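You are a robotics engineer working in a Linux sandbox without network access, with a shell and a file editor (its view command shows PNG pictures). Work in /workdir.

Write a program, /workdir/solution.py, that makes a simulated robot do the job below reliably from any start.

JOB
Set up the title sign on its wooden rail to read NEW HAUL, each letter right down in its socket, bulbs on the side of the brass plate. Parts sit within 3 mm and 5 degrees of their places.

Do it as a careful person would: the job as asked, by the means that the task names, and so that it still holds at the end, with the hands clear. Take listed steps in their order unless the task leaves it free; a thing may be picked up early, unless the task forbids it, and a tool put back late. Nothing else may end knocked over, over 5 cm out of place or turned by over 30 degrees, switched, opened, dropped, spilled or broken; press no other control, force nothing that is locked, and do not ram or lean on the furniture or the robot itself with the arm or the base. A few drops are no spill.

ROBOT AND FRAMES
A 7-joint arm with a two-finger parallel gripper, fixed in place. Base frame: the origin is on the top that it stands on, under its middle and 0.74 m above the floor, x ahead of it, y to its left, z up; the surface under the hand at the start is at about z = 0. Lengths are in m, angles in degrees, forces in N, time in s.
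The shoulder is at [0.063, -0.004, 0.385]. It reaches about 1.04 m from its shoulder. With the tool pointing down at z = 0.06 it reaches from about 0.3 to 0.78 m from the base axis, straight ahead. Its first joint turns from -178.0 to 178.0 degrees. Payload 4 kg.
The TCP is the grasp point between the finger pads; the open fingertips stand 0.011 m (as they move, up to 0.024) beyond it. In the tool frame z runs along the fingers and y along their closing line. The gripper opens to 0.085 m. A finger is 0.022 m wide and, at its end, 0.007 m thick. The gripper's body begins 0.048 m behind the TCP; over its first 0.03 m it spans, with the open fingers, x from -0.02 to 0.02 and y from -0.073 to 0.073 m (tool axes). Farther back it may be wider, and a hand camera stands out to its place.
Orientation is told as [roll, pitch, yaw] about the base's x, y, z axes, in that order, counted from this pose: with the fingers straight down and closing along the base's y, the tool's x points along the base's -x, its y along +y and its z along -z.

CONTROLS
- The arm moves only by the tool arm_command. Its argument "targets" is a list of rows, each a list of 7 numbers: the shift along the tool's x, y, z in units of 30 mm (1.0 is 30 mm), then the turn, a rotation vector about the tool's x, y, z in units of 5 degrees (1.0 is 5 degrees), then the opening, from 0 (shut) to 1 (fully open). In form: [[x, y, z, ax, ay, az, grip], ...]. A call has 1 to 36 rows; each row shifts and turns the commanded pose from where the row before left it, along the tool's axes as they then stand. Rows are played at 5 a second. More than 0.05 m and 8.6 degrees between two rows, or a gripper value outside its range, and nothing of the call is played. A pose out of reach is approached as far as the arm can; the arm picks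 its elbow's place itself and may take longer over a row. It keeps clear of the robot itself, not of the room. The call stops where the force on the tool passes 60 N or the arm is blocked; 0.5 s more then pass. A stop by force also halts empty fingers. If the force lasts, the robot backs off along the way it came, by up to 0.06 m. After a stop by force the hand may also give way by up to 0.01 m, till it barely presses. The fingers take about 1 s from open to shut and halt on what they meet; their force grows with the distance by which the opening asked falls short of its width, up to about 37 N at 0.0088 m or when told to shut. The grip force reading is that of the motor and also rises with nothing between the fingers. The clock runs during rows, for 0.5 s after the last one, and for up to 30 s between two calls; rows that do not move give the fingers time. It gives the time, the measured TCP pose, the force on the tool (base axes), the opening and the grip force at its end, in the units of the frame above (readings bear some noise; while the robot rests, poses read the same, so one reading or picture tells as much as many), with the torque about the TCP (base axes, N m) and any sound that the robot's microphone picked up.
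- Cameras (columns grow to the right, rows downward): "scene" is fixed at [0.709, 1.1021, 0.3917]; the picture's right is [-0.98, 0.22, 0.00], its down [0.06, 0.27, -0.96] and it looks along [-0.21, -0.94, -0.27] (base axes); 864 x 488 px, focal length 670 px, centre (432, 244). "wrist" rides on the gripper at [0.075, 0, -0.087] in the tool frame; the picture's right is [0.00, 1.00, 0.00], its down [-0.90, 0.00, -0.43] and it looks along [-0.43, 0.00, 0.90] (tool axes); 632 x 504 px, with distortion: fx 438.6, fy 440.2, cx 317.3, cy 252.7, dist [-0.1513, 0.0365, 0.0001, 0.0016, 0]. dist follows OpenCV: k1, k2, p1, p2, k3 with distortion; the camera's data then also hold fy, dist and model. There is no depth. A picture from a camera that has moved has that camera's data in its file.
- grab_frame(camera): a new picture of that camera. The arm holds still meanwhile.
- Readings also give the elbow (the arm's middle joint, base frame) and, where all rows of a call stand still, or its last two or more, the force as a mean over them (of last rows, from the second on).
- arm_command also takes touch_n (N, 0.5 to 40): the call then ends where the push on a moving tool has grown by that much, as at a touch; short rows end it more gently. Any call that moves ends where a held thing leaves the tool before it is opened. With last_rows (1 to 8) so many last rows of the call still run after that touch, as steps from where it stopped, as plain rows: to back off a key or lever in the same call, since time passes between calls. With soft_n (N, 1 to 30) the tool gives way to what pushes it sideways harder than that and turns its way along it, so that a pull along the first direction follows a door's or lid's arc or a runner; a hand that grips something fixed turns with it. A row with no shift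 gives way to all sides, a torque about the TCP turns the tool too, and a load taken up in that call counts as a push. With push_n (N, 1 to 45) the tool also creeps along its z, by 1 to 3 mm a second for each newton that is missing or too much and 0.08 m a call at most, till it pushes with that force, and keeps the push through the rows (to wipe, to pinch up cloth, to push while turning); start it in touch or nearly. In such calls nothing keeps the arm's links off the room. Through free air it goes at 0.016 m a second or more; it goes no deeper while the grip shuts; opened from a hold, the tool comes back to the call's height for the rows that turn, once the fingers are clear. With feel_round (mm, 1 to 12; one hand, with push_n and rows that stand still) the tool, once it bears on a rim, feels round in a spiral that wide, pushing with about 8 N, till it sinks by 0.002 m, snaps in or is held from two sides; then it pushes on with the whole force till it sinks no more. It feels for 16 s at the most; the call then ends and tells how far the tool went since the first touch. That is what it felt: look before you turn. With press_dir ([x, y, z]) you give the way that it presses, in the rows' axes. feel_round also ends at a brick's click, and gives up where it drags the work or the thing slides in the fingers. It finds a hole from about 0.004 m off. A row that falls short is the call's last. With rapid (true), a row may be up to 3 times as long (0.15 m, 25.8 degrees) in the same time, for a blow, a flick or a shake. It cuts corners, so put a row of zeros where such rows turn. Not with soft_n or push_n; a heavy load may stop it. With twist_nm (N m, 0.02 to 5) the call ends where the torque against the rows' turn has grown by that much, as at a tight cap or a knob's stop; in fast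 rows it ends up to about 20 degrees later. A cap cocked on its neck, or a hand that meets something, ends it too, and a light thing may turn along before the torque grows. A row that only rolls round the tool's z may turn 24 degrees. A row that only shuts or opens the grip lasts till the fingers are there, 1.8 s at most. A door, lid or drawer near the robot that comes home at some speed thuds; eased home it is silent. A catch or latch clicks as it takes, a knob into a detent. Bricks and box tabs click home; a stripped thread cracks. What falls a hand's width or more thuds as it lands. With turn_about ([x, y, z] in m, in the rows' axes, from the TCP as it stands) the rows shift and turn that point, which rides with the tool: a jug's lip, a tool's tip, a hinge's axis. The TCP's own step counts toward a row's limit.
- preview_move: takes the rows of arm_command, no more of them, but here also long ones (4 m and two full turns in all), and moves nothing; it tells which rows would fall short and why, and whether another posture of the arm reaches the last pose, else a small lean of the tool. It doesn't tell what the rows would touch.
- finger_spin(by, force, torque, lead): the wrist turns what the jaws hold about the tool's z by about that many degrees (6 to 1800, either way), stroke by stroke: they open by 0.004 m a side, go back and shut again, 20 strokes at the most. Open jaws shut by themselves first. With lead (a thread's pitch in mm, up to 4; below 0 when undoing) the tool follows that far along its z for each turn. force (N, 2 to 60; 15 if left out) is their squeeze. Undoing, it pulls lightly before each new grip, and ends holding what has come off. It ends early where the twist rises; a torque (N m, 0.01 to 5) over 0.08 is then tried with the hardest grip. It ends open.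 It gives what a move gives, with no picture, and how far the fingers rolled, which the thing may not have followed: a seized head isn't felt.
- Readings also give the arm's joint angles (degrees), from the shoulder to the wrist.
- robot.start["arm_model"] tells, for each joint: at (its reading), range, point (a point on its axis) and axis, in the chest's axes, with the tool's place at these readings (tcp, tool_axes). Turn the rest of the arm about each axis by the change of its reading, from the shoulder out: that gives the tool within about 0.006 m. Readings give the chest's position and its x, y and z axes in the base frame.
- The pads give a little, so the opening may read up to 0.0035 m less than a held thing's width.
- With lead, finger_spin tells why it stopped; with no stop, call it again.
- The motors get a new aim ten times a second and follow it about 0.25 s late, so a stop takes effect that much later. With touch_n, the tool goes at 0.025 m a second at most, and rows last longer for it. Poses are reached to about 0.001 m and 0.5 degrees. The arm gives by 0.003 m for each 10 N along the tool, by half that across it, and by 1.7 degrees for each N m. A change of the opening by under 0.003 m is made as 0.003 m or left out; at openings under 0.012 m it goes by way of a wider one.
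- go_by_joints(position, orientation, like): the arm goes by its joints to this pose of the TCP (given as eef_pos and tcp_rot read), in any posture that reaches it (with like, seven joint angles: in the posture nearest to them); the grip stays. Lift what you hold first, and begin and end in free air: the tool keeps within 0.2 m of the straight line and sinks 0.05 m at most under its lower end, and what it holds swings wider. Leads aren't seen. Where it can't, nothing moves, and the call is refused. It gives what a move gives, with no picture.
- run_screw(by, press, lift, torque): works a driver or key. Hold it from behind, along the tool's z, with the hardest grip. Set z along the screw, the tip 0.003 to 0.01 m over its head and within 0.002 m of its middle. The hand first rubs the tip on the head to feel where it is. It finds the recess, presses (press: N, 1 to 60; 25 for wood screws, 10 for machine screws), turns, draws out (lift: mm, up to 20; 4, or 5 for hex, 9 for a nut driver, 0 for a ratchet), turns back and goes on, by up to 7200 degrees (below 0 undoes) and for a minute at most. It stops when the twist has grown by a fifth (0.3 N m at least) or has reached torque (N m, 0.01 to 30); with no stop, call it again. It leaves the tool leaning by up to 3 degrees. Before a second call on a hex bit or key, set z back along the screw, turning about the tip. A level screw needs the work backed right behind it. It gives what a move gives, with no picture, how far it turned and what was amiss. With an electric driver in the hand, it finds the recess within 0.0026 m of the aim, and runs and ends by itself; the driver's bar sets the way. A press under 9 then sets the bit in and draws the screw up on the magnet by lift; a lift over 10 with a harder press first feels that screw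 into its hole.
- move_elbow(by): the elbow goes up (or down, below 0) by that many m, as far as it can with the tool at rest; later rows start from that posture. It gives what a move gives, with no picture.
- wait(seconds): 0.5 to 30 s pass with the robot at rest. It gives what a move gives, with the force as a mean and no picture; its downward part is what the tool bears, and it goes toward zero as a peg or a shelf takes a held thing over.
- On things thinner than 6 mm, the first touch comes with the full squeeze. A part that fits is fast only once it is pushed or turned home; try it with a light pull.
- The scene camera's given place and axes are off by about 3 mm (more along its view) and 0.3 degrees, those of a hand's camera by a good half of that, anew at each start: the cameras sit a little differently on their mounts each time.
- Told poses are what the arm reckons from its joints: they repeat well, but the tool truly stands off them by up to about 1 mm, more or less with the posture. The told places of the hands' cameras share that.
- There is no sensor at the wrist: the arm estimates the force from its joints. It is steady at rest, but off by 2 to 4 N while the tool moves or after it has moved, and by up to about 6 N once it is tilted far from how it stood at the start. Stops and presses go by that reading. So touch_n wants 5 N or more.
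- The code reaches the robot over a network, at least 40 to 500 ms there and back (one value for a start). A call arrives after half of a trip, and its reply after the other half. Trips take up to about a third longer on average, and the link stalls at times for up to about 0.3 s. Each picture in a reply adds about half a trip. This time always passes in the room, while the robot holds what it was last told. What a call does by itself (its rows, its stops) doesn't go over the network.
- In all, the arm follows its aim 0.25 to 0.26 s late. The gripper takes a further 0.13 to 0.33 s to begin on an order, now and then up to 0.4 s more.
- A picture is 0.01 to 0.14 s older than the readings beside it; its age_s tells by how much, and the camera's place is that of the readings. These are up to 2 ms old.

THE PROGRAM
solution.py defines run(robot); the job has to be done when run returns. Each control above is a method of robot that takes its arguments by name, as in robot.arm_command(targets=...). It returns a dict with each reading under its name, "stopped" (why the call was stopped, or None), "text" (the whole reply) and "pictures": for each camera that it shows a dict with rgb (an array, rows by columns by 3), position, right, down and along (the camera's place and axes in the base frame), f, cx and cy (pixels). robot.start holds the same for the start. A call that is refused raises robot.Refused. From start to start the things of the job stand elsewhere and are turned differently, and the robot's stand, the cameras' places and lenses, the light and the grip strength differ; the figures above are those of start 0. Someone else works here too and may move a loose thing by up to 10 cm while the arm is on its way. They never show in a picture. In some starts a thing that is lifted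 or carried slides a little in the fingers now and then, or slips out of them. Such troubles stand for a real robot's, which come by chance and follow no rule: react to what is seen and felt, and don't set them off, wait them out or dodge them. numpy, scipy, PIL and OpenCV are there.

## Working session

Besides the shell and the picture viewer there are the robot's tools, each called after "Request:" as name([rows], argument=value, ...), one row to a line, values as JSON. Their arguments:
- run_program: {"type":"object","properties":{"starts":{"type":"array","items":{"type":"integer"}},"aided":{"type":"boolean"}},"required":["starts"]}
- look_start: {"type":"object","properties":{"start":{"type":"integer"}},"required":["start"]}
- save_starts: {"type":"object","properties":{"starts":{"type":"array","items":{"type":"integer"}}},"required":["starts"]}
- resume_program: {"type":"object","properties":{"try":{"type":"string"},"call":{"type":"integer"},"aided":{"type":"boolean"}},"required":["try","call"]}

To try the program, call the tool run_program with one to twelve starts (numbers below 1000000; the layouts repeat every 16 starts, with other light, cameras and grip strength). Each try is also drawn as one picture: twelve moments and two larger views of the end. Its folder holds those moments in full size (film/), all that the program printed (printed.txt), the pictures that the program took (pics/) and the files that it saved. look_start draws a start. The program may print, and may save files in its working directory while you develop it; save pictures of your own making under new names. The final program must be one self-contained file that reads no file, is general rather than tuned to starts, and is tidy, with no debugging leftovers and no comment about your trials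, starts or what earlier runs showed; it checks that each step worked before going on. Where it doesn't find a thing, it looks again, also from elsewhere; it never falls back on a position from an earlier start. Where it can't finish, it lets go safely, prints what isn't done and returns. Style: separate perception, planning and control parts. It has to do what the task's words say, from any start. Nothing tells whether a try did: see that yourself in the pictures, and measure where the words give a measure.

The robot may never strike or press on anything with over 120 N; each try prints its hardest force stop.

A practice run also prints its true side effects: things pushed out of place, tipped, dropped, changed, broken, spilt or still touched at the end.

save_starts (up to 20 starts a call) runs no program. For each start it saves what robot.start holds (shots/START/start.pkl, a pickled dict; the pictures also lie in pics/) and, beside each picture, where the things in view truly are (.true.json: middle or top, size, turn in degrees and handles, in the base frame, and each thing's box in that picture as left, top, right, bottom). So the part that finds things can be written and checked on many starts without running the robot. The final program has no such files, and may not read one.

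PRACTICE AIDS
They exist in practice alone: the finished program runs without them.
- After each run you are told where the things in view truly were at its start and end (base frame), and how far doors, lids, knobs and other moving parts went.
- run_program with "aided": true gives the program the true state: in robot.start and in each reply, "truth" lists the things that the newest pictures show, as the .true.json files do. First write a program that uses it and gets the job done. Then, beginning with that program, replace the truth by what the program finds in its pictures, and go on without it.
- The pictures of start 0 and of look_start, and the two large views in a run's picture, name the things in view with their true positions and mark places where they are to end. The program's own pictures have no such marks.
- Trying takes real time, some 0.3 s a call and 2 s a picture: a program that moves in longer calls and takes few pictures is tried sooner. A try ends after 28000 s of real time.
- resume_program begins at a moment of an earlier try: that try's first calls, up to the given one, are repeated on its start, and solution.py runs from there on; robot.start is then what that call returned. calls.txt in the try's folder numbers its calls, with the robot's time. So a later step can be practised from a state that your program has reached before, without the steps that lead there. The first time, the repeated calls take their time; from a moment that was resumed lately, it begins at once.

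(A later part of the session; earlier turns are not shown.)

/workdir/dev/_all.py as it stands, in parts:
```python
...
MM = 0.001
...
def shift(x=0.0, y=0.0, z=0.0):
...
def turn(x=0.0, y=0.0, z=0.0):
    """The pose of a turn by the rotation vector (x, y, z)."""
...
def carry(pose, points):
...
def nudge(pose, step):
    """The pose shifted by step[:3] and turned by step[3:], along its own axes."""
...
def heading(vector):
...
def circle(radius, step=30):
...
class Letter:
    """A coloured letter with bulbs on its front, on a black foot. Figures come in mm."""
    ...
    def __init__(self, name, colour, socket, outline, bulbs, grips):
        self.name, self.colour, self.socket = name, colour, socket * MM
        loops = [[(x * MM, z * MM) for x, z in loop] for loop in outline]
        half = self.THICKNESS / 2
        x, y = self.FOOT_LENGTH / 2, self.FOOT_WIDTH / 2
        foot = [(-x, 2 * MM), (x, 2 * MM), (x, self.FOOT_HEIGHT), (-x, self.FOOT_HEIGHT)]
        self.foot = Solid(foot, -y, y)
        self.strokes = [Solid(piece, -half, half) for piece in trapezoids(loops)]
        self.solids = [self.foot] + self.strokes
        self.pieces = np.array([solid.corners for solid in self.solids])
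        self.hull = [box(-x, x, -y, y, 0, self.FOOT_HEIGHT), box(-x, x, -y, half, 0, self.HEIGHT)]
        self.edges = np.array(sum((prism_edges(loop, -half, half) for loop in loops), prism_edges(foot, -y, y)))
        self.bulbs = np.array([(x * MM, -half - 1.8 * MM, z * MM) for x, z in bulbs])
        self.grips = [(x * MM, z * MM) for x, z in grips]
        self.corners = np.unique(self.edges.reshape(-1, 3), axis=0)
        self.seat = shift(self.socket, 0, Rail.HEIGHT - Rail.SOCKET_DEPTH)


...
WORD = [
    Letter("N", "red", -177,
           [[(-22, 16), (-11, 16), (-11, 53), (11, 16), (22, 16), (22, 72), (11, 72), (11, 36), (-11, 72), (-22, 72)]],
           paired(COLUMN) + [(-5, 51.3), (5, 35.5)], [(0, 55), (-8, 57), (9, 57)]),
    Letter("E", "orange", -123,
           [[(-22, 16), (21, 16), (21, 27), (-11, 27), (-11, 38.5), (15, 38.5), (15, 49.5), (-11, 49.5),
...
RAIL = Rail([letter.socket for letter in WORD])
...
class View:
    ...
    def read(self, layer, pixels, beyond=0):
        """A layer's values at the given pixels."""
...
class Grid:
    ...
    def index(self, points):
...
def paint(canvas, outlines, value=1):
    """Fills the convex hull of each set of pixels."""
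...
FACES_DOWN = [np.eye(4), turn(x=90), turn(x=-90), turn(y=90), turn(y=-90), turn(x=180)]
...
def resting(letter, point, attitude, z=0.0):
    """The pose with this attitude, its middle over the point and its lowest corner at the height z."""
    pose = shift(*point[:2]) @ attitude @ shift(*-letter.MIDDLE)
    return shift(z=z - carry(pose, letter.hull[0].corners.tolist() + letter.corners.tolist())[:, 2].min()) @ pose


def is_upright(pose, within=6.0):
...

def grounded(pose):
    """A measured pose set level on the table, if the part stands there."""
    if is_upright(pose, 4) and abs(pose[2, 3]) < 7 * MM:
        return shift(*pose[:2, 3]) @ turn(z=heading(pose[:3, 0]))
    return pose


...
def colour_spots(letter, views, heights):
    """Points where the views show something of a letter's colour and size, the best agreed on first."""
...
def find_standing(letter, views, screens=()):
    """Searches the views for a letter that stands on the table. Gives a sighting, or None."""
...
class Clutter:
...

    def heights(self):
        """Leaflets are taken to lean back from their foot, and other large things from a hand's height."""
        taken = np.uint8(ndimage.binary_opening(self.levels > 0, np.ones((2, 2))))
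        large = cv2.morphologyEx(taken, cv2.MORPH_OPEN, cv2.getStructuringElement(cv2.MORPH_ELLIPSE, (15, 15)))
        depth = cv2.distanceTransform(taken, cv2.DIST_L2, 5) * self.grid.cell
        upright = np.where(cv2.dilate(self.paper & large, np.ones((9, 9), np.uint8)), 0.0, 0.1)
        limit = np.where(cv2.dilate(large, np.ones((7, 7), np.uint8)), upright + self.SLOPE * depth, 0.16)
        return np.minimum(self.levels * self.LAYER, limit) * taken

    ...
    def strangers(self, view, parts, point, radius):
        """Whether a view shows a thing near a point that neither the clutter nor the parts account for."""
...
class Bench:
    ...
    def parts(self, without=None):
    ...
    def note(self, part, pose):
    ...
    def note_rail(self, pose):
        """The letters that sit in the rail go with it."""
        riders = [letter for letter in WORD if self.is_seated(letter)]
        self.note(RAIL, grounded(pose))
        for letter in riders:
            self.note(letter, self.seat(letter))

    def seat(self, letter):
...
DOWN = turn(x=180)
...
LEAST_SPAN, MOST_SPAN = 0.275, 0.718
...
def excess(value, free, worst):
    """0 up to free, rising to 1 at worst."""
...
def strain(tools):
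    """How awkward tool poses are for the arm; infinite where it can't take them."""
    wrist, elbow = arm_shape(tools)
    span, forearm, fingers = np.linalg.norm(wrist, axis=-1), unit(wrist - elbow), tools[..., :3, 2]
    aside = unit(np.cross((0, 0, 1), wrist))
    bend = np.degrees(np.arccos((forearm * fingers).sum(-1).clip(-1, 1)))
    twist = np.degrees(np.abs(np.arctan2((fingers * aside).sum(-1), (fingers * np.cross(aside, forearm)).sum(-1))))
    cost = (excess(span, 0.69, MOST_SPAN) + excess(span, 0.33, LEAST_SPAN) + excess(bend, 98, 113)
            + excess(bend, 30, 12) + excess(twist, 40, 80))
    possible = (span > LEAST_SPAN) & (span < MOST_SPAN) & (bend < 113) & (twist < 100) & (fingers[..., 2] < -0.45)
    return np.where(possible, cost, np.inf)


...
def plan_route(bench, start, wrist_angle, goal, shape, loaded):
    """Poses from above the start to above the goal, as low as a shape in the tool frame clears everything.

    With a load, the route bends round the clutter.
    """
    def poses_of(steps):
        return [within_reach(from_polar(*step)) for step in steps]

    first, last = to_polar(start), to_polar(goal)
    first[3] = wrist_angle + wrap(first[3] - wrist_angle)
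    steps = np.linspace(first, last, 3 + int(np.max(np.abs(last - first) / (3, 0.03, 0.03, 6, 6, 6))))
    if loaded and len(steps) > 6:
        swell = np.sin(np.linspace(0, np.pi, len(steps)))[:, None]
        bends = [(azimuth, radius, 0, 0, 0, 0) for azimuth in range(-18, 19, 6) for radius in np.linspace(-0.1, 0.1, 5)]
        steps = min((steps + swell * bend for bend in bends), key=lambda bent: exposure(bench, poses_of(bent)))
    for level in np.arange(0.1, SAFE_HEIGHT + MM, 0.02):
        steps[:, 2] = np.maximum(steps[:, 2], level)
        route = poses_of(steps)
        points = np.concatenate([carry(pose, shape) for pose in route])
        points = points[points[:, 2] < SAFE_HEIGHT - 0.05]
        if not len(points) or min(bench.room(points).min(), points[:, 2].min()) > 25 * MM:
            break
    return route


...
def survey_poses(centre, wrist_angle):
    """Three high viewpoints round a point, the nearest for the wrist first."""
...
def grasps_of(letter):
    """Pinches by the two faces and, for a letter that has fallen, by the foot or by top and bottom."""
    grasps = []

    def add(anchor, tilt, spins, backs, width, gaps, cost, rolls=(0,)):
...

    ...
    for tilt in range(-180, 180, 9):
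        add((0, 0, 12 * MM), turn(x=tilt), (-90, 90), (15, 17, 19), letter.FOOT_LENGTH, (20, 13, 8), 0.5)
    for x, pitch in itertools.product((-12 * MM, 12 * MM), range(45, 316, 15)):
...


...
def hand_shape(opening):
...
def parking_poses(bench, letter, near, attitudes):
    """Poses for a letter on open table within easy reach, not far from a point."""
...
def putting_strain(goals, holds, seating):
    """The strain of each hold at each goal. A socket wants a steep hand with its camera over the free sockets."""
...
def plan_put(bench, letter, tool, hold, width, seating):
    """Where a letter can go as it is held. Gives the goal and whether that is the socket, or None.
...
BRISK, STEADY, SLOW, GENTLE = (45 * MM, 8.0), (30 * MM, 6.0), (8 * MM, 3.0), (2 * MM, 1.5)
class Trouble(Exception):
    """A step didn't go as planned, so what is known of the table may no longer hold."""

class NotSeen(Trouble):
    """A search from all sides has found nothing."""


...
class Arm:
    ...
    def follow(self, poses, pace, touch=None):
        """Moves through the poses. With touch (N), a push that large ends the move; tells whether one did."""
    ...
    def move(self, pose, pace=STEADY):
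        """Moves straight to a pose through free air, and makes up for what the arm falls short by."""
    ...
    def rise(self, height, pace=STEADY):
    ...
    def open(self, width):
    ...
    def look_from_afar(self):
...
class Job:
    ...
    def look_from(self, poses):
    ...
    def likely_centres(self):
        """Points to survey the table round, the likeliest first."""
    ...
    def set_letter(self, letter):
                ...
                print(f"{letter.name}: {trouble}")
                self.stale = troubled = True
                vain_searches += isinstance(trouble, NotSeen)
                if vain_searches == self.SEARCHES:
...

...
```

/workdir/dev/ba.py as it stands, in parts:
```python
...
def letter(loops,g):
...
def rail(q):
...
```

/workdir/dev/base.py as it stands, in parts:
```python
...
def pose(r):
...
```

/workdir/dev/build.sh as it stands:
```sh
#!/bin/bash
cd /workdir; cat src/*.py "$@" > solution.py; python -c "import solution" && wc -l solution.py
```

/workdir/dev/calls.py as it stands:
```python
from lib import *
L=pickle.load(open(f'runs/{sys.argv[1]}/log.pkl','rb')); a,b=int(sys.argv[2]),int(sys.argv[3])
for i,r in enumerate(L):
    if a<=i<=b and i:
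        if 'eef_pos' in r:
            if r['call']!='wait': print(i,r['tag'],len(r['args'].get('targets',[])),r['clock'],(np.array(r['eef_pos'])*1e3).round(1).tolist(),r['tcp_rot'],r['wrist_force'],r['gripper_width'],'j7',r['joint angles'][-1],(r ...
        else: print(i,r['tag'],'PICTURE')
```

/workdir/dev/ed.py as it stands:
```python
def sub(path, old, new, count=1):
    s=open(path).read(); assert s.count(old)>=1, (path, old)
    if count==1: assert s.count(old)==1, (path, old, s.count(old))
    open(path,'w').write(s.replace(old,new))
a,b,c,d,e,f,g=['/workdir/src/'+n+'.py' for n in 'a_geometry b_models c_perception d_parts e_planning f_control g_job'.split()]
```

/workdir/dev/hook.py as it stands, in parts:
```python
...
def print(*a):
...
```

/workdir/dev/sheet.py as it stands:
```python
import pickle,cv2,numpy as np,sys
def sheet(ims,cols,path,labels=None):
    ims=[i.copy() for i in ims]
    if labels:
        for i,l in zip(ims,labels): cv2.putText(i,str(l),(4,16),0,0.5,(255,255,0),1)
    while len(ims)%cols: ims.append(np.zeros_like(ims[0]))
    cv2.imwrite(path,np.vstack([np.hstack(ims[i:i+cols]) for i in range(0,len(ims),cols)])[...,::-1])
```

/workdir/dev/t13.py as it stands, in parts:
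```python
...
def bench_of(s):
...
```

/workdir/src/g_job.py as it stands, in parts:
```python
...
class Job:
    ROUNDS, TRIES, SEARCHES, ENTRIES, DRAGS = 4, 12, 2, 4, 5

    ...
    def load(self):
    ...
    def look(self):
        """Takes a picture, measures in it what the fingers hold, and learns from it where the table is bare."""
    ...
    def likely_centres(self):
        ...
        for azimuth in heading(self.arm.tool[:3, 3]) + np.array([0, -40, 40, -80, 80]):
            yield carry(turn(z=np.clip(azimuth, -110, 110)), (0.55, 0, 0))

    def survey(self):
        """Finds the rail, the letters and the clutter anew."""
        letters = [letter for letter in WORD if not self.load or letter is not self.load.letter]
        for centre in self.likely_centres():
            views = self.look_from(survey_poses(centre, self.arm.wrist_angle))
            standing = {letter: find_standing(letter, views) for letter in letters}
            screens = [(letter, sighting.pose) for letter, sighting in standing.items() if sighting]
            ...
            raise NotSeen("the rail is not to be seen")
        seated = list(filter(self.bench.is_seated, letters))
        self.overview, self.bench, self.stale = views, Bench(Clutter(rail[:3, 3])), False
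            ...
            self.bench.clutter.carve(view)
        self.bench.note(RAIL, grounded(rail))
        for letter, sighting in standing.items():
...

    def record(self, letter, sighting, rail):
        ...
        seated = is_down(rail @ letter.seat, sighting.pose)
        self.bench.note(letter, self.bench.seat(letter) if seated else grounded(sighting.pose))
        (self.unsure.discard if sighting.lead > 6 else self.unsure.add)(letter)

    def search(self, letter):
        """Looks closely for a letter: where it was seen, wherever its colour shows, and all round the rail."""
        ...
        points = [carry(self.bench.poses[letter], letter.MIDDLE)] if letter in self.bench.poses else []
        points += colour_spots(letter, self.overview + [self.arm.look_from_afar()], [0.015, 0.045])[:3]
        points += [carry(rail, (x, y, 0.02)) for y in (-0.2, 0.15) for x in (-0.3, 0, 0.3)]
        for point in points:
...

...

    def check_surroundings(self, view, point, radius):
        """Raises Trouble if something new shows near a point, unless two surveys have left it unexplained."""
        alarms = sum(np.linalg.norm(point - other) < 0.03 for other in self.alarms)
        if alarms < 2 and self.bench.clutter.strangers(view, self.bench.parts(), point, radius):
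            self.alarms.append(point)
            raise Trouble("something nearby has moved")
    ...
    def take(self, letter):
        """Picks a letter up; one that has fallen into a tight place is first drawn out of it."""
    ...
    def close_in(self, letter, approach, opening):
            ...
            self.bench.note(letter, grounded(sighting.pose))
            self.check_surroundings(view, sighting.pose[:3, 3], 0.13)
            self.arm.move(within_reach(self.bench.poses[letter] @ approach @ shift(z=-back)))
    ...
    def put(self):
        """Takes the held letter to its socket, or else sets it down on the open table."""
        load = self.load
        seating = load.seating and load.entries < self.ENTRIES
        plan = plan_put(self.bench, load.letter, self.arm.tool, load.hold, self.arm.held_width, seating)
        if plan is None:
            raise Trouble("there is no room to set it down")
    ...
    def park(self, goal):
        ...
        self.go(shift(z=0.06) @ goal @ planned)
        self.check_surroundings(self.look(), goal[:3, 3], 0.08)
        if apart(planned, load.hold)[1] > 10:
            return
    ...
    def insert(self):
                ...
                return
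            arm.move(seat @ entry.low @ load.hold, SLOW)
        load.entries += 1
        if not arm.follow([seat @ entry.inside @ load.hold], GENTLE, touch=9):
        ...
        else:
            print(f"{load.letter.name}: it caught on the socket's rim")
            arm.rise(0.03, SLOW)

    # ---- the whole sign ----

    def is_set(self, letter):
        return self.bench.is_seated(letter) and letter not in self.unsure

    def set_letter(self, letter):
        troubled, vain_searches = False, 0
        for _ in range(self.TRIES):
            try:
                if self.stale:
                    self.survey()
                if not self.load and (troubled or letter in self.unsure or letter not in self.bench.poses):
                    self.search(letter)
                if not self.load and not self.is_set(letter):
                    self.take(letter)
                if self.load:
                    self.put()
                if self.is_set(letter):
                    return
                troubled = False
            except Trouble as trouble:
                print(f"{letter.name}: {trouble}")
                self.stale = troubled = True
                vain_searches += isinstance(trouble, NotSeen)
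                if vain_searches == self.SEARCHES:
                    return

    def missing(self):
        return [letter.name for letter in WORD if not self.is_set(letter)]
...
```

```bash
cd /workdir && awk '($1>=282 && $1<=470) || ($1>=779 && $1<=850)' runs/016_start28/notes.txt | grep -E "best_tr|plan_|find_fallen|find_held" | cut -c1-150
```

```text
282 find_fallen H ov 0.99 sup 0.92 shown 3.2 bulbs 0 lead 25 at [542.1 412.8 9.6 78.5 59.9 56.8]
282 best_transfer H goals 1 cost inf
282 best_transfer H goals 72 cost inf
282 best_transfer H goals 60 cost 0.90
282 plan_transfer H seat False cost 0.9 hold [0.0 -14.8 -9.7 -75.9 -75.9 -64.8] roll 0 open 68
296 find_held H ov 0.92 sup 0.76 moved [-0.5 2.4 -2.2 0.8 -0.2 0.0]
296 plan_put H lay
301 find_held H ov 0.92 sup 0.67 moved [-0.1 0.3 -0.1 -0.2 -0.0 -0.0]
316 find_fallen H ov 0.98 sup 0.89 shown 3.4 bulbs 0 lead 27 at [521.3 415.7 9.6 91.1 24.3 23.6]
316 best_transfer H goals 1 cost inf
316 best_transfer H goals 72 cost inf
316 best_transfer H goals 60 cost 0.90
316 plan_transfer H seat False cost 0.9 hold [0.0 -15.0 -12.0 -69.3 -69.3 -69.3] roll 0 open 68
330 find_held H ov 0.91 sup 0.76 moved [-1.2 0.3 0.6 -0.2 0.6 -0.2]
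330 plan_put H lay
335 find_held H ov 0.92 sup 0.71 moved [-0.2 -0.2 -0.1 0.1 0.0 -0.0]
350 find_fallen H ov 0.98 sup 0.87 shown 3.4 bulbs 0 lead 26 at [499.9 443.7 9.4 91.0 24.7 23.8]
350 best_transfer H goals 1 cost inf
350 best_transfer H goals 72 cost inf
350 best_transfer H goals 58 cost 0.90
350 plan_transfer H seat False cost 0.9 hold [0.0 -15.0 -12.0 -69.3 69.3 69.3] roll 0 open 68
363 find_held H ov 0.98 sup 0.77 moved [0.4 0.6 -0.4 0.4 -0.1 -0.3]
363 plan_put H lay
368 find_held H ov 0.98 sup 0.76 moved [0.0 -0.1 0.1 0.1 0.0 -0.0]
383 find_fallen H ov 0.98 sup 0.90 shown 3.5 bulbs 0 lead 27 at [476.4 464.8 9.6 91.0 24.5 23.5]
383 best_transfer H goals 1 cost inf
383 best_transfer H goals 72 cost inf
383 best_transfer H goals 78 cost 0.90
383 plan_transfer H seat False cost 0.9 hold [0.0 -14.8 -9.7 -75.9 75.9 64.8] roll 0 open 68
397 find_held H ov 0.99 sup 0.88 moved [0.6 -0.1 -0.0 0.3 -0.2 -0.2]
397 plan_put H lay
402 find_held H ov 0.99 sup 0.88 moved [-0.2 -0.3 0.0 0.0 -0.0 -0.0]
417 find_fallen H ov 0.98 sup 0.91 shown 3.3 bulbs 0 lead 26 at [453.2 487.5 9.9 91.1 24.1 23.3]
417 best_transfer H goals 1 cost inf
417 best_transfer H goals 72 cost 1.04
417 plan_transfer H seat False cost 1.0 hold [0.0 -16.9 -20.6 -49.0 49.0 80.0] roll 0 open 68
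431 find_held H ov 0.98 sup 0.91 moved [0.2 0.5 -0.0 0.2 -0.2 -0.0]
431 plan_put H lay
436 find_held H ov 0.99 sup 0.94 moved [0.0 -0.1 0.1 -0.0 0.0 0.0]
451 find_fallen H ov 0.98 sup 0.90 shown 3.5 bulbs 0 lead 27 at [454.8 486.5 9.6 91.0 24.1 23.3]
451 best_transfer H goals 1 cost inf
451 best_transfer H goals 72 cost 1.21
451 plan_transfer H seat False cost 1.2 hold [0.0 -16.9 -20.6 -49.0 49.0 80.0] roll 0 open 68
466 find_held H ov 0.98 sup 0.91 moved [-0.3 0.1 -0.2 0.2 0.3 -0.0]
466 plan_put H lay
779 find_fallen L ov 0.98 sup 0.92 shown 2.1 bulbs 0 lead 48 at [504.1 349.0 11.9 85.9 43.9 41.2]
779 best_transfer L goals 1 cost inf
779 best_transfer L goals 72 cost inf
779 best_transfer L goals 98 cost 0.90
779 plan_transfer L seat False cost 0.9 hold [0.0 -14.3 -7.4 -82.3 -82.3 -59.8] roll 0 open 68
792 find_held L ov 1.00 sup 0.90 moved [-0.4 -0.4 0.0 -0.6 -0.1 -0.0]
792 plan_put L lay
797 find_held L ov 1.00 sup 0.97 moved [-0.6 -0.6 -0.0 -0.9 -0.0 -0.0]
812 find_fallen L ov 0.97 sup 0.89 shown 2.1 bulbs 0 lead 47 at [500.4 361.8 11.1 91.3 24.4 23.2]
812 best_transfer L goals 1 cost inf
812 best_transfer L goals 72 cost inf
812 best_transfer L goals 98 cost 0.90
812 plan_transfer L seat False cost 0.9 hold [0.0 -14.3 -7.4 -82.3 -82.3 -59.8] roll 0 open 68
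826 find_held L ov 1.00 sup 0.90 moved [-0.7 0.3 -0.7 -1.0 0.2 -0.2]
826 plan_put L lay
831 find_held L ov 1.00 sup 0.89 moved [-1.0 0.2 -0.9 -1.4 0.2 -0.2]
846 find_fallen L ov 0.97 sup 0.91 shown 2.1 bulbs 0 lead 48 at [499.4 361.6 11.1 91.2 24.5 23.5]
846 best_transfer L goals 1 cost inf
846 best_transfer L goals 72 cost inf
846 best_transfer L goals 104 cost 0.90
846 plan_transfer L seat False cost 0.9 hold [0.0 -14.3 -7.4 -82.3 -82.3 -59.8] roll 0 open 68
```

```bash
cd /workdir && cat > dev/t21.py <<'EOF'
from lib import *
from t13 import bench_of
b=bench_of(12); l=WORD[3]
for m in WORD[:3]: b.note(m,b.seat(m))
b.poses.pop(l)
U=np.array([1e-3]*3+[1]*3)
for h in ([0.0,-16.9,-20.6,-49.0,49.0,80.0],):
    hold=nudge(DOWN,np.array(h)*U); print(hold)
    for w in (0.048,0.06,0.068): print(w,carry(hold,hand_shape(w))[:,2].min())
    goals=parking_poses(b,l,np.array([.45,.48,.05]),FACES_DOWN[:1]); s=putting_strain(goals,hold[None],False)[0]; print(np.sort(s)[:10])
    print(plan_put(b,l,shift(.45,.48,.05),hold,0.048,False))
EOF
python dev/t21.py; python dev/calls.py 016_start28 417 440
```

```text
417 search PICTURE
418 pick/go 32 1007.0 [468.7, 434.2, 127.7] [-16.9, -16.8, 165.4] [-2.0, 1.9, 0.4] 0.0597 j7 -17.7 
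419 pick/go 7 1009.3 [489.2, 424.2, 111.8] [-0.4, -30.5, 120.1] [-1.8, 1.4, 1.0] 0.0597 j7 -50.9 
420 pick/open 3 1011.1 [489.2, 424.2, 111.5] [-0.5, -30.4, 120.2] [-1.4, 2.2, 1.2] 0.0687 j7 -50.9 
422 pick PICTURE
423 pick/move 2 1015.3 [475.7, 449.6, 69.3] [0.0, -30.0, 120.1] [-2.0, 1.1, 0.0] 0.0687 j7 -51.5 
425 pick PICTURE
426 pick/move 1 1018.8 [475.2, 451.9, 65.8] [0.0, -30.0, 120.1] [-1.0, 1.8, 0.7] 0.0687 j7 -51.5 
427 pick 6 1021.5 [463.3, 471.3, 26.9] [0.1, -30.0, 120.1] [-1.7, 1.3, 1.0] 0.0687 j7 -51.2 
428 pick/shut 3 1024.5 [463.8, 471.0, 27.3] [0.0, -30.0, 120.1] [-2.3, 0.0, 3.0] 0.048 j7 -50.9 
429 pick/rise 6 1026.5 [463.8, 470.6, 66.6] [0.0, -29.9, 120.1] [-1.4, 0.7, 0.2] 0.048 j7 -53.3 
431 pick PICTURE
432 park/go 2 1032.1 [463.9, 470.3, 100.5] [0.0, -29.9, 120.1] [-1.6, 1.1, -0.5] 0.048 j7 -55.7 
433 park/go 3 1033.5 [463.9, 470.5, 99.9] [0.0, -26.7, 120.3] [-1.1, 1.7, -0.7] 0.048 j7 -58.5 
434 park/go/move 1 1034.6 [464.1, 469.8, 89.7] [0.0, -26.8, 120.3] [-1.4, 2.1, 0.3] 0.048 j7 -57.2 
436 park PICTURE
437 park/move 4 1039.0 [463.8, 469.9, 58.9] [0.0, -26.8, 120.3] [-1.2, 0.9, 0.7] 0.048 j7 -55.4 
438 park 18 1043.8 [464.2, 470.7, 27.6] [0.0, -27.0, 120.4] [-0.6, 1.4, 0.9] 0.048 j7 -53.7 stopped in row 18: the force on the tool changed by as much as was ask
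439 park/let_go/open 3 1045.7 [463.6, 470.1, 27.5] [0.0, -27.0, 120.4] [-1.4, 0.7, 0.1] 0.0597 j7 -53.6 
440 park/let_go/rise 8 1048.1 [462.9, 469.4, 87.9] [0.0, -26.9, 120.4] [-1.6, 2.0, 0.5] 0.0597 j7 -57.3 Traceback (most recent call last):
  File "/workdir/dev/t21.py", line 3, in <module>
    b=bench_of(12); l=WORD[3]
  File "/workdir/dev/t13.py", line 7, in bench_of
    L,V=load(f'009_start{s}'); T={}
        ~~~~^^^^^^^^^^^^^^^^^
  File "/workdir/dev/lib.py", line 11, in load
    L=pickle.load(open(f'runs/{run}/log.pkl','rb')); out=[]; last=L[0]
                  ~~~~^^^^^^^^^^^^^^^^^^^^^^^^^^^^
FileNotFoundError: [Errno 2] No such file or directory: 'runs/009_start12/log.pkl'
```

```bash
cd /workdir/dev && python - <<'EOF'
from ed import *
# grounding
sub(b,"self.corners = np.unique(self.edges.reshape(-1, 3), axis=0)","self.corners = np.unique(np.r_[self.edges.reshape(-1, 3), self.hull[0].corners], axis=0)")
sub(d,"carry(pose, letter.hull[0].corners.tolist() + letter.corners.tolist())[:, 2].min()","carry(pose, letter.corners)[:, 2].min()")
sub(d,'''def grounded(pose):
    """A measured pose set level on the table, if the part stands there."""
    if is_upright(pose, 4) and abs(pose[2, 3]) < 7 * MM:
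        return shift(*pose[:2, 3]) @ turn(z=heading(pose[:3, 0]))
    return pose
''','''def levelled(pose):
    """A measured pose of a part that stands on the table, set level and down on it."""
    return shift(*pose[:2, 3]) @ turn(z=heading(pose[:3, 0]))


def grounded(letter, pose):
    """A measured pose set down on the table, if the letter stands or lies there."""
    if is_upright(pose, 4) and abs(pose[2, 3]) < 7 * MM:
        return levelled(pose)
    lowest = carry(pose, letter.corners)[:, 2].min()
    return shift(z=-lowest) @ pose if lowest < 4 * MM else pose
''')
sub(d,"self.note(RAIL, grounded(pose))","self.note(RAIL, levelled(pose))")
sub(g,"self.bench.note(RAIL, grounded(rail))","self.bench.note(RAIL, levelled(rail))")
sub(g,"grounded(sighting.pose)","grounded(letter, sighting.pose)",2)
# lean
sub(e,'''            + excess(bend, 30, 12) + excess(twist, 40, 80))
    possible = (span > LEAST_SPAN) & (span < MOST_SPAN) & (bend < 113) & (twist < 100) & (fingers[..., 2] < -0.45)
''','''            + excess(bend, 30, 12) + excess(twist, 40, 80) + excess(lean, 50, 63))
    possible = (span > LEAST_SPAN) & (span < MOST_SPAN) & (bend < 113) & (twist < 100) & (lean < 69)
''')
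sub(e,'''    twist = np.degrees(''','''    lean = np.degrees(np.arccos((-fingers[..., 2]).clip(-1, 1)))
    twist = np.degrees(''')
sub(e,"(15, 17, 19), letter.FOOT_LENGTH","(15, 17, 19, 21), letter.FOOT_LENGTH")
# straight routes
sub(e,'''    With a load, the route bends round the clutter.
''','''    The route runs straight, save that it bends round the robot's base and, with a load, round the clutter.
''')
sub(e,'''    if loaded and len(steps) > 6:
''','''    swing = np.radians(steps[:, 0] - steps[:, 0].mean()).clip(-1.3, 1.3)
    steps[:, 1] = np.maximum(steps[:, 1] * np.cos(swing[0]) / np.cos(swing), np.minimum(steps[:, 1], 0.4))
    if loaded and len(steps) > 6:
''')
# search box, fallback centres
sub(g,'''        points += colour_spots(letter, self.overview + [self.arm.look_from_afar()], [0.015, 0.045])[:3]
''','''        spots = colour_spots(letter, self.overview + [self.arm.look_from_afar()], [0.015, 0.045])
        points += [spot for spot in spots if np.linalg.norm(spot - rail[:3, 3]) < 0.55][:3]
''')
sub(g,"(0.55, 0, 0))","(0.45, 0, 0))")
# no survey with a load
sub(g,'''        letters = [letter for letter in WORD if not self.load or letter is not self.load.letter]
''','')
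sub(g,"for letter in letters}","for letter in WORD}")
sub(g,"seated = list(filter(self.bench.is_seated, letters))","seated = list(filter(self.bench.is_seated, WORD))")
sub(g,'''    def check_surroundings(self, view, point, radius):
        """Raises Trouble if something new shows near a point, unless two surveys have left it unexplained."""
        alarms = sum(np.linalg.norm(point - other) < 0.03 for other in self.alarms)
        if alarms < 2 and self.bench.clutter.strangers(view, self.bench.parts(), point, radius):
''','''    def check_surroundings(self, view, point):
        """Raises Trouble if something new shows near a point, unless two surveys have left it unexplained."""
        alarms = sum(np.linalg.norm(point - other) < 0.03 for other in self.alarms)
        if alarms < 2 and self.bench.clutter.strangers(view, self.bench.parts(), point, 0.13):
''')
sub(g,"self.check_surroundings(view, sighting.pose[:3, 3], 0.13)","self.check_surroundings(view, sighting.pose[:3, 3])")
sub(g,'''        self.check_surroundings(self.look(), goal[:3, 3], 0.08)
        if apart''','''        if self.bench.clutter.strangers(self.look(), self.bench.parts(), goal[:3, 3], 0.08):
            self.bench.clutter.block(goal[:3, 3], 0.06)
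            return
        if apart''')
sub(d,'''    def heights(self):''','''    def block(self, point, radius):
        """Takes the table round a point to be occupied to a letter's height."""
        disc = paint(np.zeros_like(self.levels), [self.grid.index(point + circle(radius))], round(Letter.HEIGHT / self.LAYER))
        self.levels, self._room = np.maximum(self.levels, disc), None

    def heights(self):''')
sub(g,'''        load = self.load
        seating = load.seating and load.entries < self.ENTRIES
        plan = plan_put(self.bench, load.letter, self.arm.tool, load.hold, self.arm.held_width, seating)
''','''        load = self.load
        plan = plan_put(self.bench, load.letter, self.arm.tool, load.hold, self.arm.held_width, load.seating and not self.stale)
''')
sub(g,'''            arm.move(seat @ entry.low @ load.hold, SLOW)
''','''            if arm.follow([seat @ entry.low @ load.hold], SLOW, touch=9):
                raise Trouble("it met something on its way to the socket")
''')
sub(g,'''        else:
            print(f"{load.letter.name}: it caught on the socket's rim")
            arm.rise(0.03, SLOW)
''','''            return
        print(f"{load.letter.name}: it caught on the socket's rim")
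        arm.rise(0.03, SLOW)
        if load.entries == self.ENTRIES:
            raise DeadEnd("it won't go into its socket")
''')
s=open(g).read(); i=s.index("    def set_letter("); j=s.index("    def missing(")
s=s[:i]+'''    def set_letter(self, letter):
        """Works on a letter till it is set. After any trouble the hand is emptied and the table surveyed anew."""
        dead_ends = 0
        for _ in range(self.TRIES):
            try:
                if not self.load:
                    if self.stale:
                        self.survey()
                    if letter in self.unsure or letter not in self.bench.poses:
                        self.search(letter)
                    if not self.is_set(letter):
                        self.take(letter)
                if self.load:
                    self.put()
            except Trouble as trouble:
                print(f"{letter.name}: {trouble}")
                self.stale = True
                dead_ends += isinstance(trouble, DeadEnd)
            if self.is_set(letter) or dead_ends == self.DEAD_ENDS:
                return

'''+s[j:]
s=s.replace("NotSeen","DeadEnd").replace("SEARCHES","DEAD_ENDS")
open(g,'w').write(s)
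sub(f,'''class NotSeen(Trouble):
    """A search from all sides has found nothing."""''','''class DeadEnd(Trouble):
    """Every way of doing a step has been tried."""''')
EOF
sed -n 75,135p ../src/g_job.py
```

```text
        if not poses:
            sightings = (find_standing(letter, self.overview[:1]) for letter in WORD)
            poses = [sighting.pose for sighting in sightings if sighting]
        if poses:
            yield np.median([pose[:3, 3] for pose in poses], axis=0)
        for azimuth in heading(self.arm.tool[:3, 3]) + np.array([0, -40, 40, -80, 80]):
            yield carry(turn(z=np.clip(azimuth, -110, 110)), (0.45, 0, 0))

    def survey(self):
        """Finds the rail, the letters and the clutter anew."""
        for centre in self.likely_centres():
            views = self.look_from(survey_poses(centre, self.arm.wrist_angle))
            standing = {letter: find_standing(letter, views) for letter in WORD}
            screens = [(letter, sighting.pose) for letter, sighting in standing.items() if sighting]
            rail = find_rail(views, centre, screens, self.bench.poses.get(RAIL))
            if rail is not None:
                break
        else:
            raise DeadEnd("the rail is not to be seen")
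        seated = list(filter(self.bench.is_seated, WORD))
        self.overview, self.bench, self.stale = views, Bench(Clutter(rail[:3, 3])), False
        for view in views:
            self.bench.clutter.carve(view)
        self.bench.note(RAIL, levelled(rail))
        for letter, sighting in standing.items():
            if sighting and RAIL.hull[0].distance(carry(inverse(rail), sighting.pose[:3, 3])) > 5 * MM:
                self.record(letter, sighting, rail)
            elif letter in seated:
                self.bench.note(letter, self.bench.seat(letter))

    def record(self, letter, sighting, rail):
        """Notes where a letter is, and whether its front was told from its back beyond doubt."""
        seated = is_down(rail @ letter.seat, sighting.pose)
        self.bench.note(letter, self.bench.seat(letter) if seated else grounded(letter, sighting.pose))
        (self.unsure.discard if sighting.lead > 6 else self.unsure.add)(letter)

    def search(self, letter):
        """Looks closely for a letter: where it was seen, wherever its colour shows, and all round the rail."""
        rail = self.bench.poses[RAIL]
        points = [carry(self.bench.poses[letter], letter.MIDDLE)] if letter in self.bench.poses else []
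        spots = colour_spots(letter, self.overview + [self.arm.look_from_afar()], [0.015, 0.045])
        points += [spot for spot in spots if np.linalg.norm(spot - rail[:3, 3]) < 0.55][:3]
        points += [carry(rail, (x, y, 0.02)) for y in (-0.2, 0.15) for x in (-0.3, 0, 0.3)]
        for point in points:
            views, screens = self.look_round(point), self.bench.parts(letter)
            sighting = find_anyhow(letter, self.bench.seat(letter), views, screens) if len(views) > 1 else None
            if sighting:
                rail, _ = refit_rail(rail, views, self.bench.parts(RAIL), 2)
                self.record(letter, sighting, rail)
                self.unsure.discard(letter)
                return
        raise DeadEnd("it is not to be seen")

    def inspect(self):
        """Looks at the sign from the front, and notes each letter that doesn't sit as it should."""
        rail = self.bench.poses[RAIL]
        front = heading(-rail[:3, 1])
        views = self.look_from([pose for x, aside in ((-0.11, 15), (0, 0), (0.11, -15))
                                for pose in close_poses(self.bench, carry(rail, (x, 0, 0.05)), [front + aside], self.shape(), 50)])
        rail, support = refit_rail(rail, views, self.bench.parts(RAIL), 6)
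        if support < 0.5:
```

```bash
cd /workdir/dev && python - <<'EOF'
from ed import *
sub(g,'''        for centre in self.likely_centres():
            views = self.look_from(survey_poses(centre, self.arm.wrist_angle))
            standing = {letter: find_standing(letter, views) for letter in WORD}
            screens = [(letter, sighting.pose) for letter, sighting in standing.items() if sighting]
''','''        seated = list(filter(self.bench.is_seated, WORD))
        for centre in self.likely_centres():
            views = self.look_from(survey_poses(centre, self.arm.wrist_angle))
            standing = {letter: find_standing(letter, views) for letter in WORD if letter not in seated}
            screens = [(letter, sighting.pose) for letter, sighting in standing.items() if sighting]
            screens += [(letter, self.bench.poses[letter]) for letter in seated]
''')
sub(g,'''        seated = list(filter(self.bench.is_seated, WORD))
        self.overview,''','''        self.overview,''')
sub(g,'''        for letter, sighting in standing.items():
            if sighting and RAIL''','''        for letter in seated:
            self.bench.note(letter, self.bench.seat(letter))
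        for letter, sighting in standing.items():
            if sighting and RAIL''')
sub(g,'''            elif letter in seated:
                self.bench.note(letter, self.bench.seat(letter))
''','')
sub(g,'''        dead_ends = 0
''','''        troubled, dead_ends = False, 0
''')
sub(g,'''                    if letter in self.unsure or letter not in self.bench.poses:
                        self.search(letter)
''','''                    if troubled or letter in self.unsure or letter not in self.bench.poses:
                        self.search(letter)
                        troubled = False
''')
sub(g,'''                self.stale = True
                dead_ends +=''','''                self.stale = troubled = True
                dead_ends +=''')
sub(g,"if self.is_set(letter) or dead_ends == self.DEAD_ENDS:","if (self.is_set(letter) and not troubled) or dead_ends == self.DEAD_ENDS:")
EOF
cd .. && dev/build.sh dev/hook.py dev/fake.py && (timeout 280 python dev/t19.py 3 > v/t1.txt &  timeout 280 python dev/t19.py 2 > v/t2.txt ; wait); cat v/t1.txt v/t2.txt
```

```text
1897 solution.py
0 U 1 at [-116.   80.] r0.83  drag20 drag60 lay(w48,1.0) stand(w48,1.3) seat(w18,0.2) 8s
9 L 2 at [-5. 90.] r0.67  drag20 lay!(w48,2.8) stand(w48,1.0) seat(w18,0.3) 5s
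9 E 1 at [-103.  100.] r0.76  drag20 lay!(w48,2.1) stand(w48,1.2) seat(w18,0.1) 5s
9 N 3 at [150.  75.] r0.54  lay(w18,0.9) stand(w18,1.1) seat!(w18,2.5) 3s
15 W 2 at [ 75. 125.] r0.59  drag20 lay!(w48,3.9) stand(w48,1.0) seat(w18,0.6) 9s
0 U 1 at [-89.  84.] r0.81  drag120 lay!(w48,2.2) stand(w48,1.0) seat(w18,0.3) 5s
8 W 4 at [-196.   66.] r0.77  drag20 lay!(w24,2.0) stand(w18,1.4) seat(w18,0.3) 6s
8 N 2 at [  26. -115.] r0.50  NONE 6s
9 H 2 at [-189.  -74.] r0.77  lay!(w48,3.4) stand(w48,1.2) seat(w18,0.2) 5s
9 E 4 at [-16.  57.] r0.66  drag120 drag100 lay(w18,0.6) stand(w18,1.1) seat(w18,0.2) 9s
9 E 2 at [152. -75.] r0.45  drag40 stand!(w48,3.0) seat(w18,0.5) 7s
9 N 3 at [-150.   84.] r0.79  drag40 lay(w24,1.3) stand(w18,1.1) seat!(w18,2.5) 6s
13 E 1 at [189. -83.] r0.37  drag40 drag60 lay(w48,0.9) stand(w48,1.2) seat(w18,0.0) 13s
13 H 2 at [-67.  77.] r0.67  drag20 lay!(w48,1.8) stand(w48,1.0) seat(w18,0.4) 13s
```

Request:
run_program(starts=[26,28,30], aided=true)

```text
start 26: the program ran to its end; ended at 1782 s after 803 calls; force stops 0; side effects: none; picture: runs/017_start26/film.png
truly, at the start (base frame, m): sign rail middle [0.532, 0.151, 0.015], turned -137.0 degrees; red sign letter middle [0.344, 0.098, 0.036], turned -173.0 degrees; orange sign letter middle [0.563, 0.308, 0.036], turned 24.0 degrees; yellow sign letter middle [0.685, 0.122, 0.036], turned -1.0 degrees; green sign letter middle [0.51, -0.026, 0.036], turned -167.0 degrees; teal sign letter middle [0.739, 0.215, 0.036], turned -40.0 degrees; blue sign letter middle [0.426, 0.358, 0.036], turned 9.0 degrees; purple sign letter middle [0.437, 0.242, 0.036], turned 164.0 degrees; pink sign letter middle [0.414, 0.159, 0.036], turned -120.0 degrees
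truly, at the end (base frame, m): sign rail middle [0.532, 0.151, 0.015], turned -137.0 degrees; red sign letter middle [0.66, 0.273, 0.054], turned -137.0 degrees; orange sign letter middle [0.621, 0.235, 0.054], turned -137.0 degrees; yellow sign letter middle [0.582, 0.198, 0.054], turned -137.0 degrees; green sign letter middle [0.52, 0.141, 0.054], turned -136.0 degrees; teal sign letter middle [0.481, 0.104, 0.054], turned -137.0 degrees; blue sign letter middle [0.442, 0.066, 0.054], turned -137.0 degrees; purple sign letter middle [0.403, 0.03, 0.054], turned -137.0 degrees; pink sign letter middle [0.414, 0.159, 0.036], turned -120.0 degrees; shock mount middle [0.311, 0.0, 0.022], turned -135.0 degrees; grey sign letter middle [0.587, 0.049, 0.036], turned -130.0 degrees; microphone stem middle [0.23, -0.039, 0.023], turned -135.0 degrees; microphone body middle [0.343, -0.124, 0.046], turned -135.0 degrees; microphone capsule middle [0.159, -0.081, 0.009], turned -135.0 degrees
truly, parts that move: light switch rocker turns from -7 (shut) to 7 (open) degrees: 7 at the start, 7 to 7 on the way, 7 at the end
56 FAKE E [  9. -30.   0.]
59 E: it slipped out of the fingers
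217 FAKE H [54.  0.  0.]
236 A: something nearby has moved
274 A: it met something on its way to the socket
322 A: it met something on its way to the socket
373 A: it met something on its way to the socket
423 A: it met something on its way to the socket
473 A: it met something on its way to the socket
523 A: it met something on its way to the socket
565 FAKE U [-10. -40.   0.]
568 U: it slipped out of the fingers
803 The sign reads NEW HAUL.
calls 804 clock 1781.7 cpu 295

start 28: the program ran to its end; ended at 1300 s after 557 calls; force stops 0; side effects: none; picture: runs/017_start28/film.png
truly, at the start (base frame, m): sign rail middle [0.551, 0.16, 0.015], turned -134.0 degrees; red sign letter middle [0.292, 0.099, 0.036], turned 16.0 degrees; orange sign letter middle [0.41, 0.316, 0.036], turned -90.0 degrees; yellow sign letter middle [0.678, 0.147, 0.036], turned -173.0 degrees; green sign letter middle [0.508, -0.013, 0.036], turned 16.0 degrees; teal sign letter middle [0.771, 0.256, 0.036], turned 100.0 degrees; blue sign letter middle [0.629, 0.47, 0.036], turned 11.0 degrees; purple sign letter middle [0.469, 0.25, 0.036], turned -13.0 degrees; pink sign letter middle [0.414, 0.159, 0.036], turned -120.0 degrees
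truly, at the end (base frame, m): sign rail middle [0.551, 0.159, 0.015], turned -134.0 degrees; red sign letter middle [0.674, 0.287, 0.054], turned -134.0 degrees; orange sign letter middle [0.637, 0.248, 0.054], turned -134.0 degrees; yellow sign letter middle [0.6, 0.209, 0.054], turned -134.0 degrees; green sign letter middle [0.541, 0.149, 0.054], turned -134.0 degrees; teal sign letter middle [0.503, 0.11, 0.054], turned -134.0 degrees; blue sign letter middle [0.465, 0.071, 0.054], turned -134.0 degrees; purple sign letter middle [0.428, 0.033, 0.054], turned -134.0 degrees; pink sign letter middle [0.414, 0.159, 0.036], turned -120.0 degrees; shock mount middle [0.311, 0.0, 0.022], turned -135.0 degrees; grey sign letter middle [0.587, 0.049, 0.036], turned -130.0 degrees; microphone stem middle [0.23, -0.039, 0.023], turned -135.0 degrees; microphone body middle [0.343, -0.124, 0.046], turned -135.0 degrees; sign leaflet middle [0.712, -0.038, 0.133], turned -137.0 degrees; microphone capsule middle [0.159, -0.081, 0.009], turned -135.0 degrees
54 FAKE E [-23.   0.   0.]
60 E: it met something on its way to the socket
169 FAKE H [25.  0.  0.]
174 H: the rail is no longer where it was
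219 H: it slipped out of the fingers
317 FAKE U [-51.  15.   0.]
323 U: the rail is no longer where it was
372 U: it slipped out of the fingers
437 U: it is not where it was
557 The sign reads NEW HAUL.
calls 558 clock 1300.0 cpu 197

start 30: the program ran to its end; ended at 1068 s after 511 calls; force stops 0; side effects: none; picture: runs/017_start30/film.png
truly, at the start (base frame, m): sign rail middle [0.513, 0.142, 0.015], turned -137.0 degrees; red sign letter middle [0.29, 0.155, 0.036], turned -30.0 degrees; orange sign letter middle [0.429, 0.291, 0.036], turned -48.0 degrees; yellow sign letter middle [0.615, 0.096, 0.036], turned 63.0 degrees; green sign letter middle [0.454, -0.063, 0.036], turned 48.0 degrees; teal sign letter middle [0.662, 0.171, 0.036], turned -123.0 degrees; blue sign letter middle [0.464, 0.387, 0.036], turned 158.0 degrees; purple sign letter middle [0.466, 0.229, 0.036], turned -122.0 degrees; sign leaflet middle [0.692, -0.062, 0.133], turned -142.0 degrees; microphone body middle [0.308, -0.159, 0.046], turned -135.0 degrees; grey sign letter middle [0.552, 0.014, 0.036], turned -130.0 degrees; microphone leaflet middle [0.374, -0.416, 0.133], turned -135.0 degrees; shock mount middle [0.276, -0.035, 0.022], turned -135.0 degrees; pink sign letter middle [0.378, 0.124, 0.036], turned -120.0 degrees; microphone stem middle [0.194, -0.074, 0.023], turned -135.0 degrees; microphone base middle [0.186, -0.229, 0.016], turned -135.0 degrees
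truly, at the end (base frame, m): sign rail middle [0.514, 0.141, 0.015], turned -137.0 degrees; red sign letter middle [0.643, 0.261, 0.054], turned -137.0 degrees; orange sign letter middle [0.604, 0.225, 0.054], turned -137.0 degrees; yellow sign letter middle [0.565, 0.187, 0.054], turned -137.0 degrees; green sign letter middle [0.503, 0.131, 0.054], turned -137.0 degrees; teal sign letter middle [0.464, 0.094, 0.054], turned -137.0 degrees; blue sign letter middle [0.424, 0.057, 0.054], turned -138.0 degrees; purple sign letter middle [0.385, 0.02, 0.054], turned -137.0 degrees; pink sign letter middle [0.378, 0.124, 0.036], turned -120.0 degrees; grey sign letter middle [0.552, 0.014, 0.036], turned -130.0 degrees; shock mount middle [0.276, -0.035, 0.022], turned -135.0 degrees; microphone stem middle [0.194, -0.074, 0.023], turned -135.0 degrees; microphone body middle [0.308, -0.159, 0.046], turned -135.0 degrees; sign leaflet middle [0.692, -0.062, 0.133], turned -142.0 degrees
60 FAKE E [  3. -65.   0.]
68 E: the rail is no longer where it was
187 FAKE H [25.  0.  0.]
200 H: it caught on the socket's rim
213 H: it caught on the socket's rim
226 H: it caught on the socket's rim
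233 H: the rail is no longer where it was
346 FAKE U [-21. -41.   0.]
353 U: the rail is no longer where it was
511 The sign reads NEW HAUL.
calls 512 clock 1067.7 cpu 172
```

```bash
cd /workdir && dev/build.sh dev/hook.py
```

```text
1881 solution.py
```

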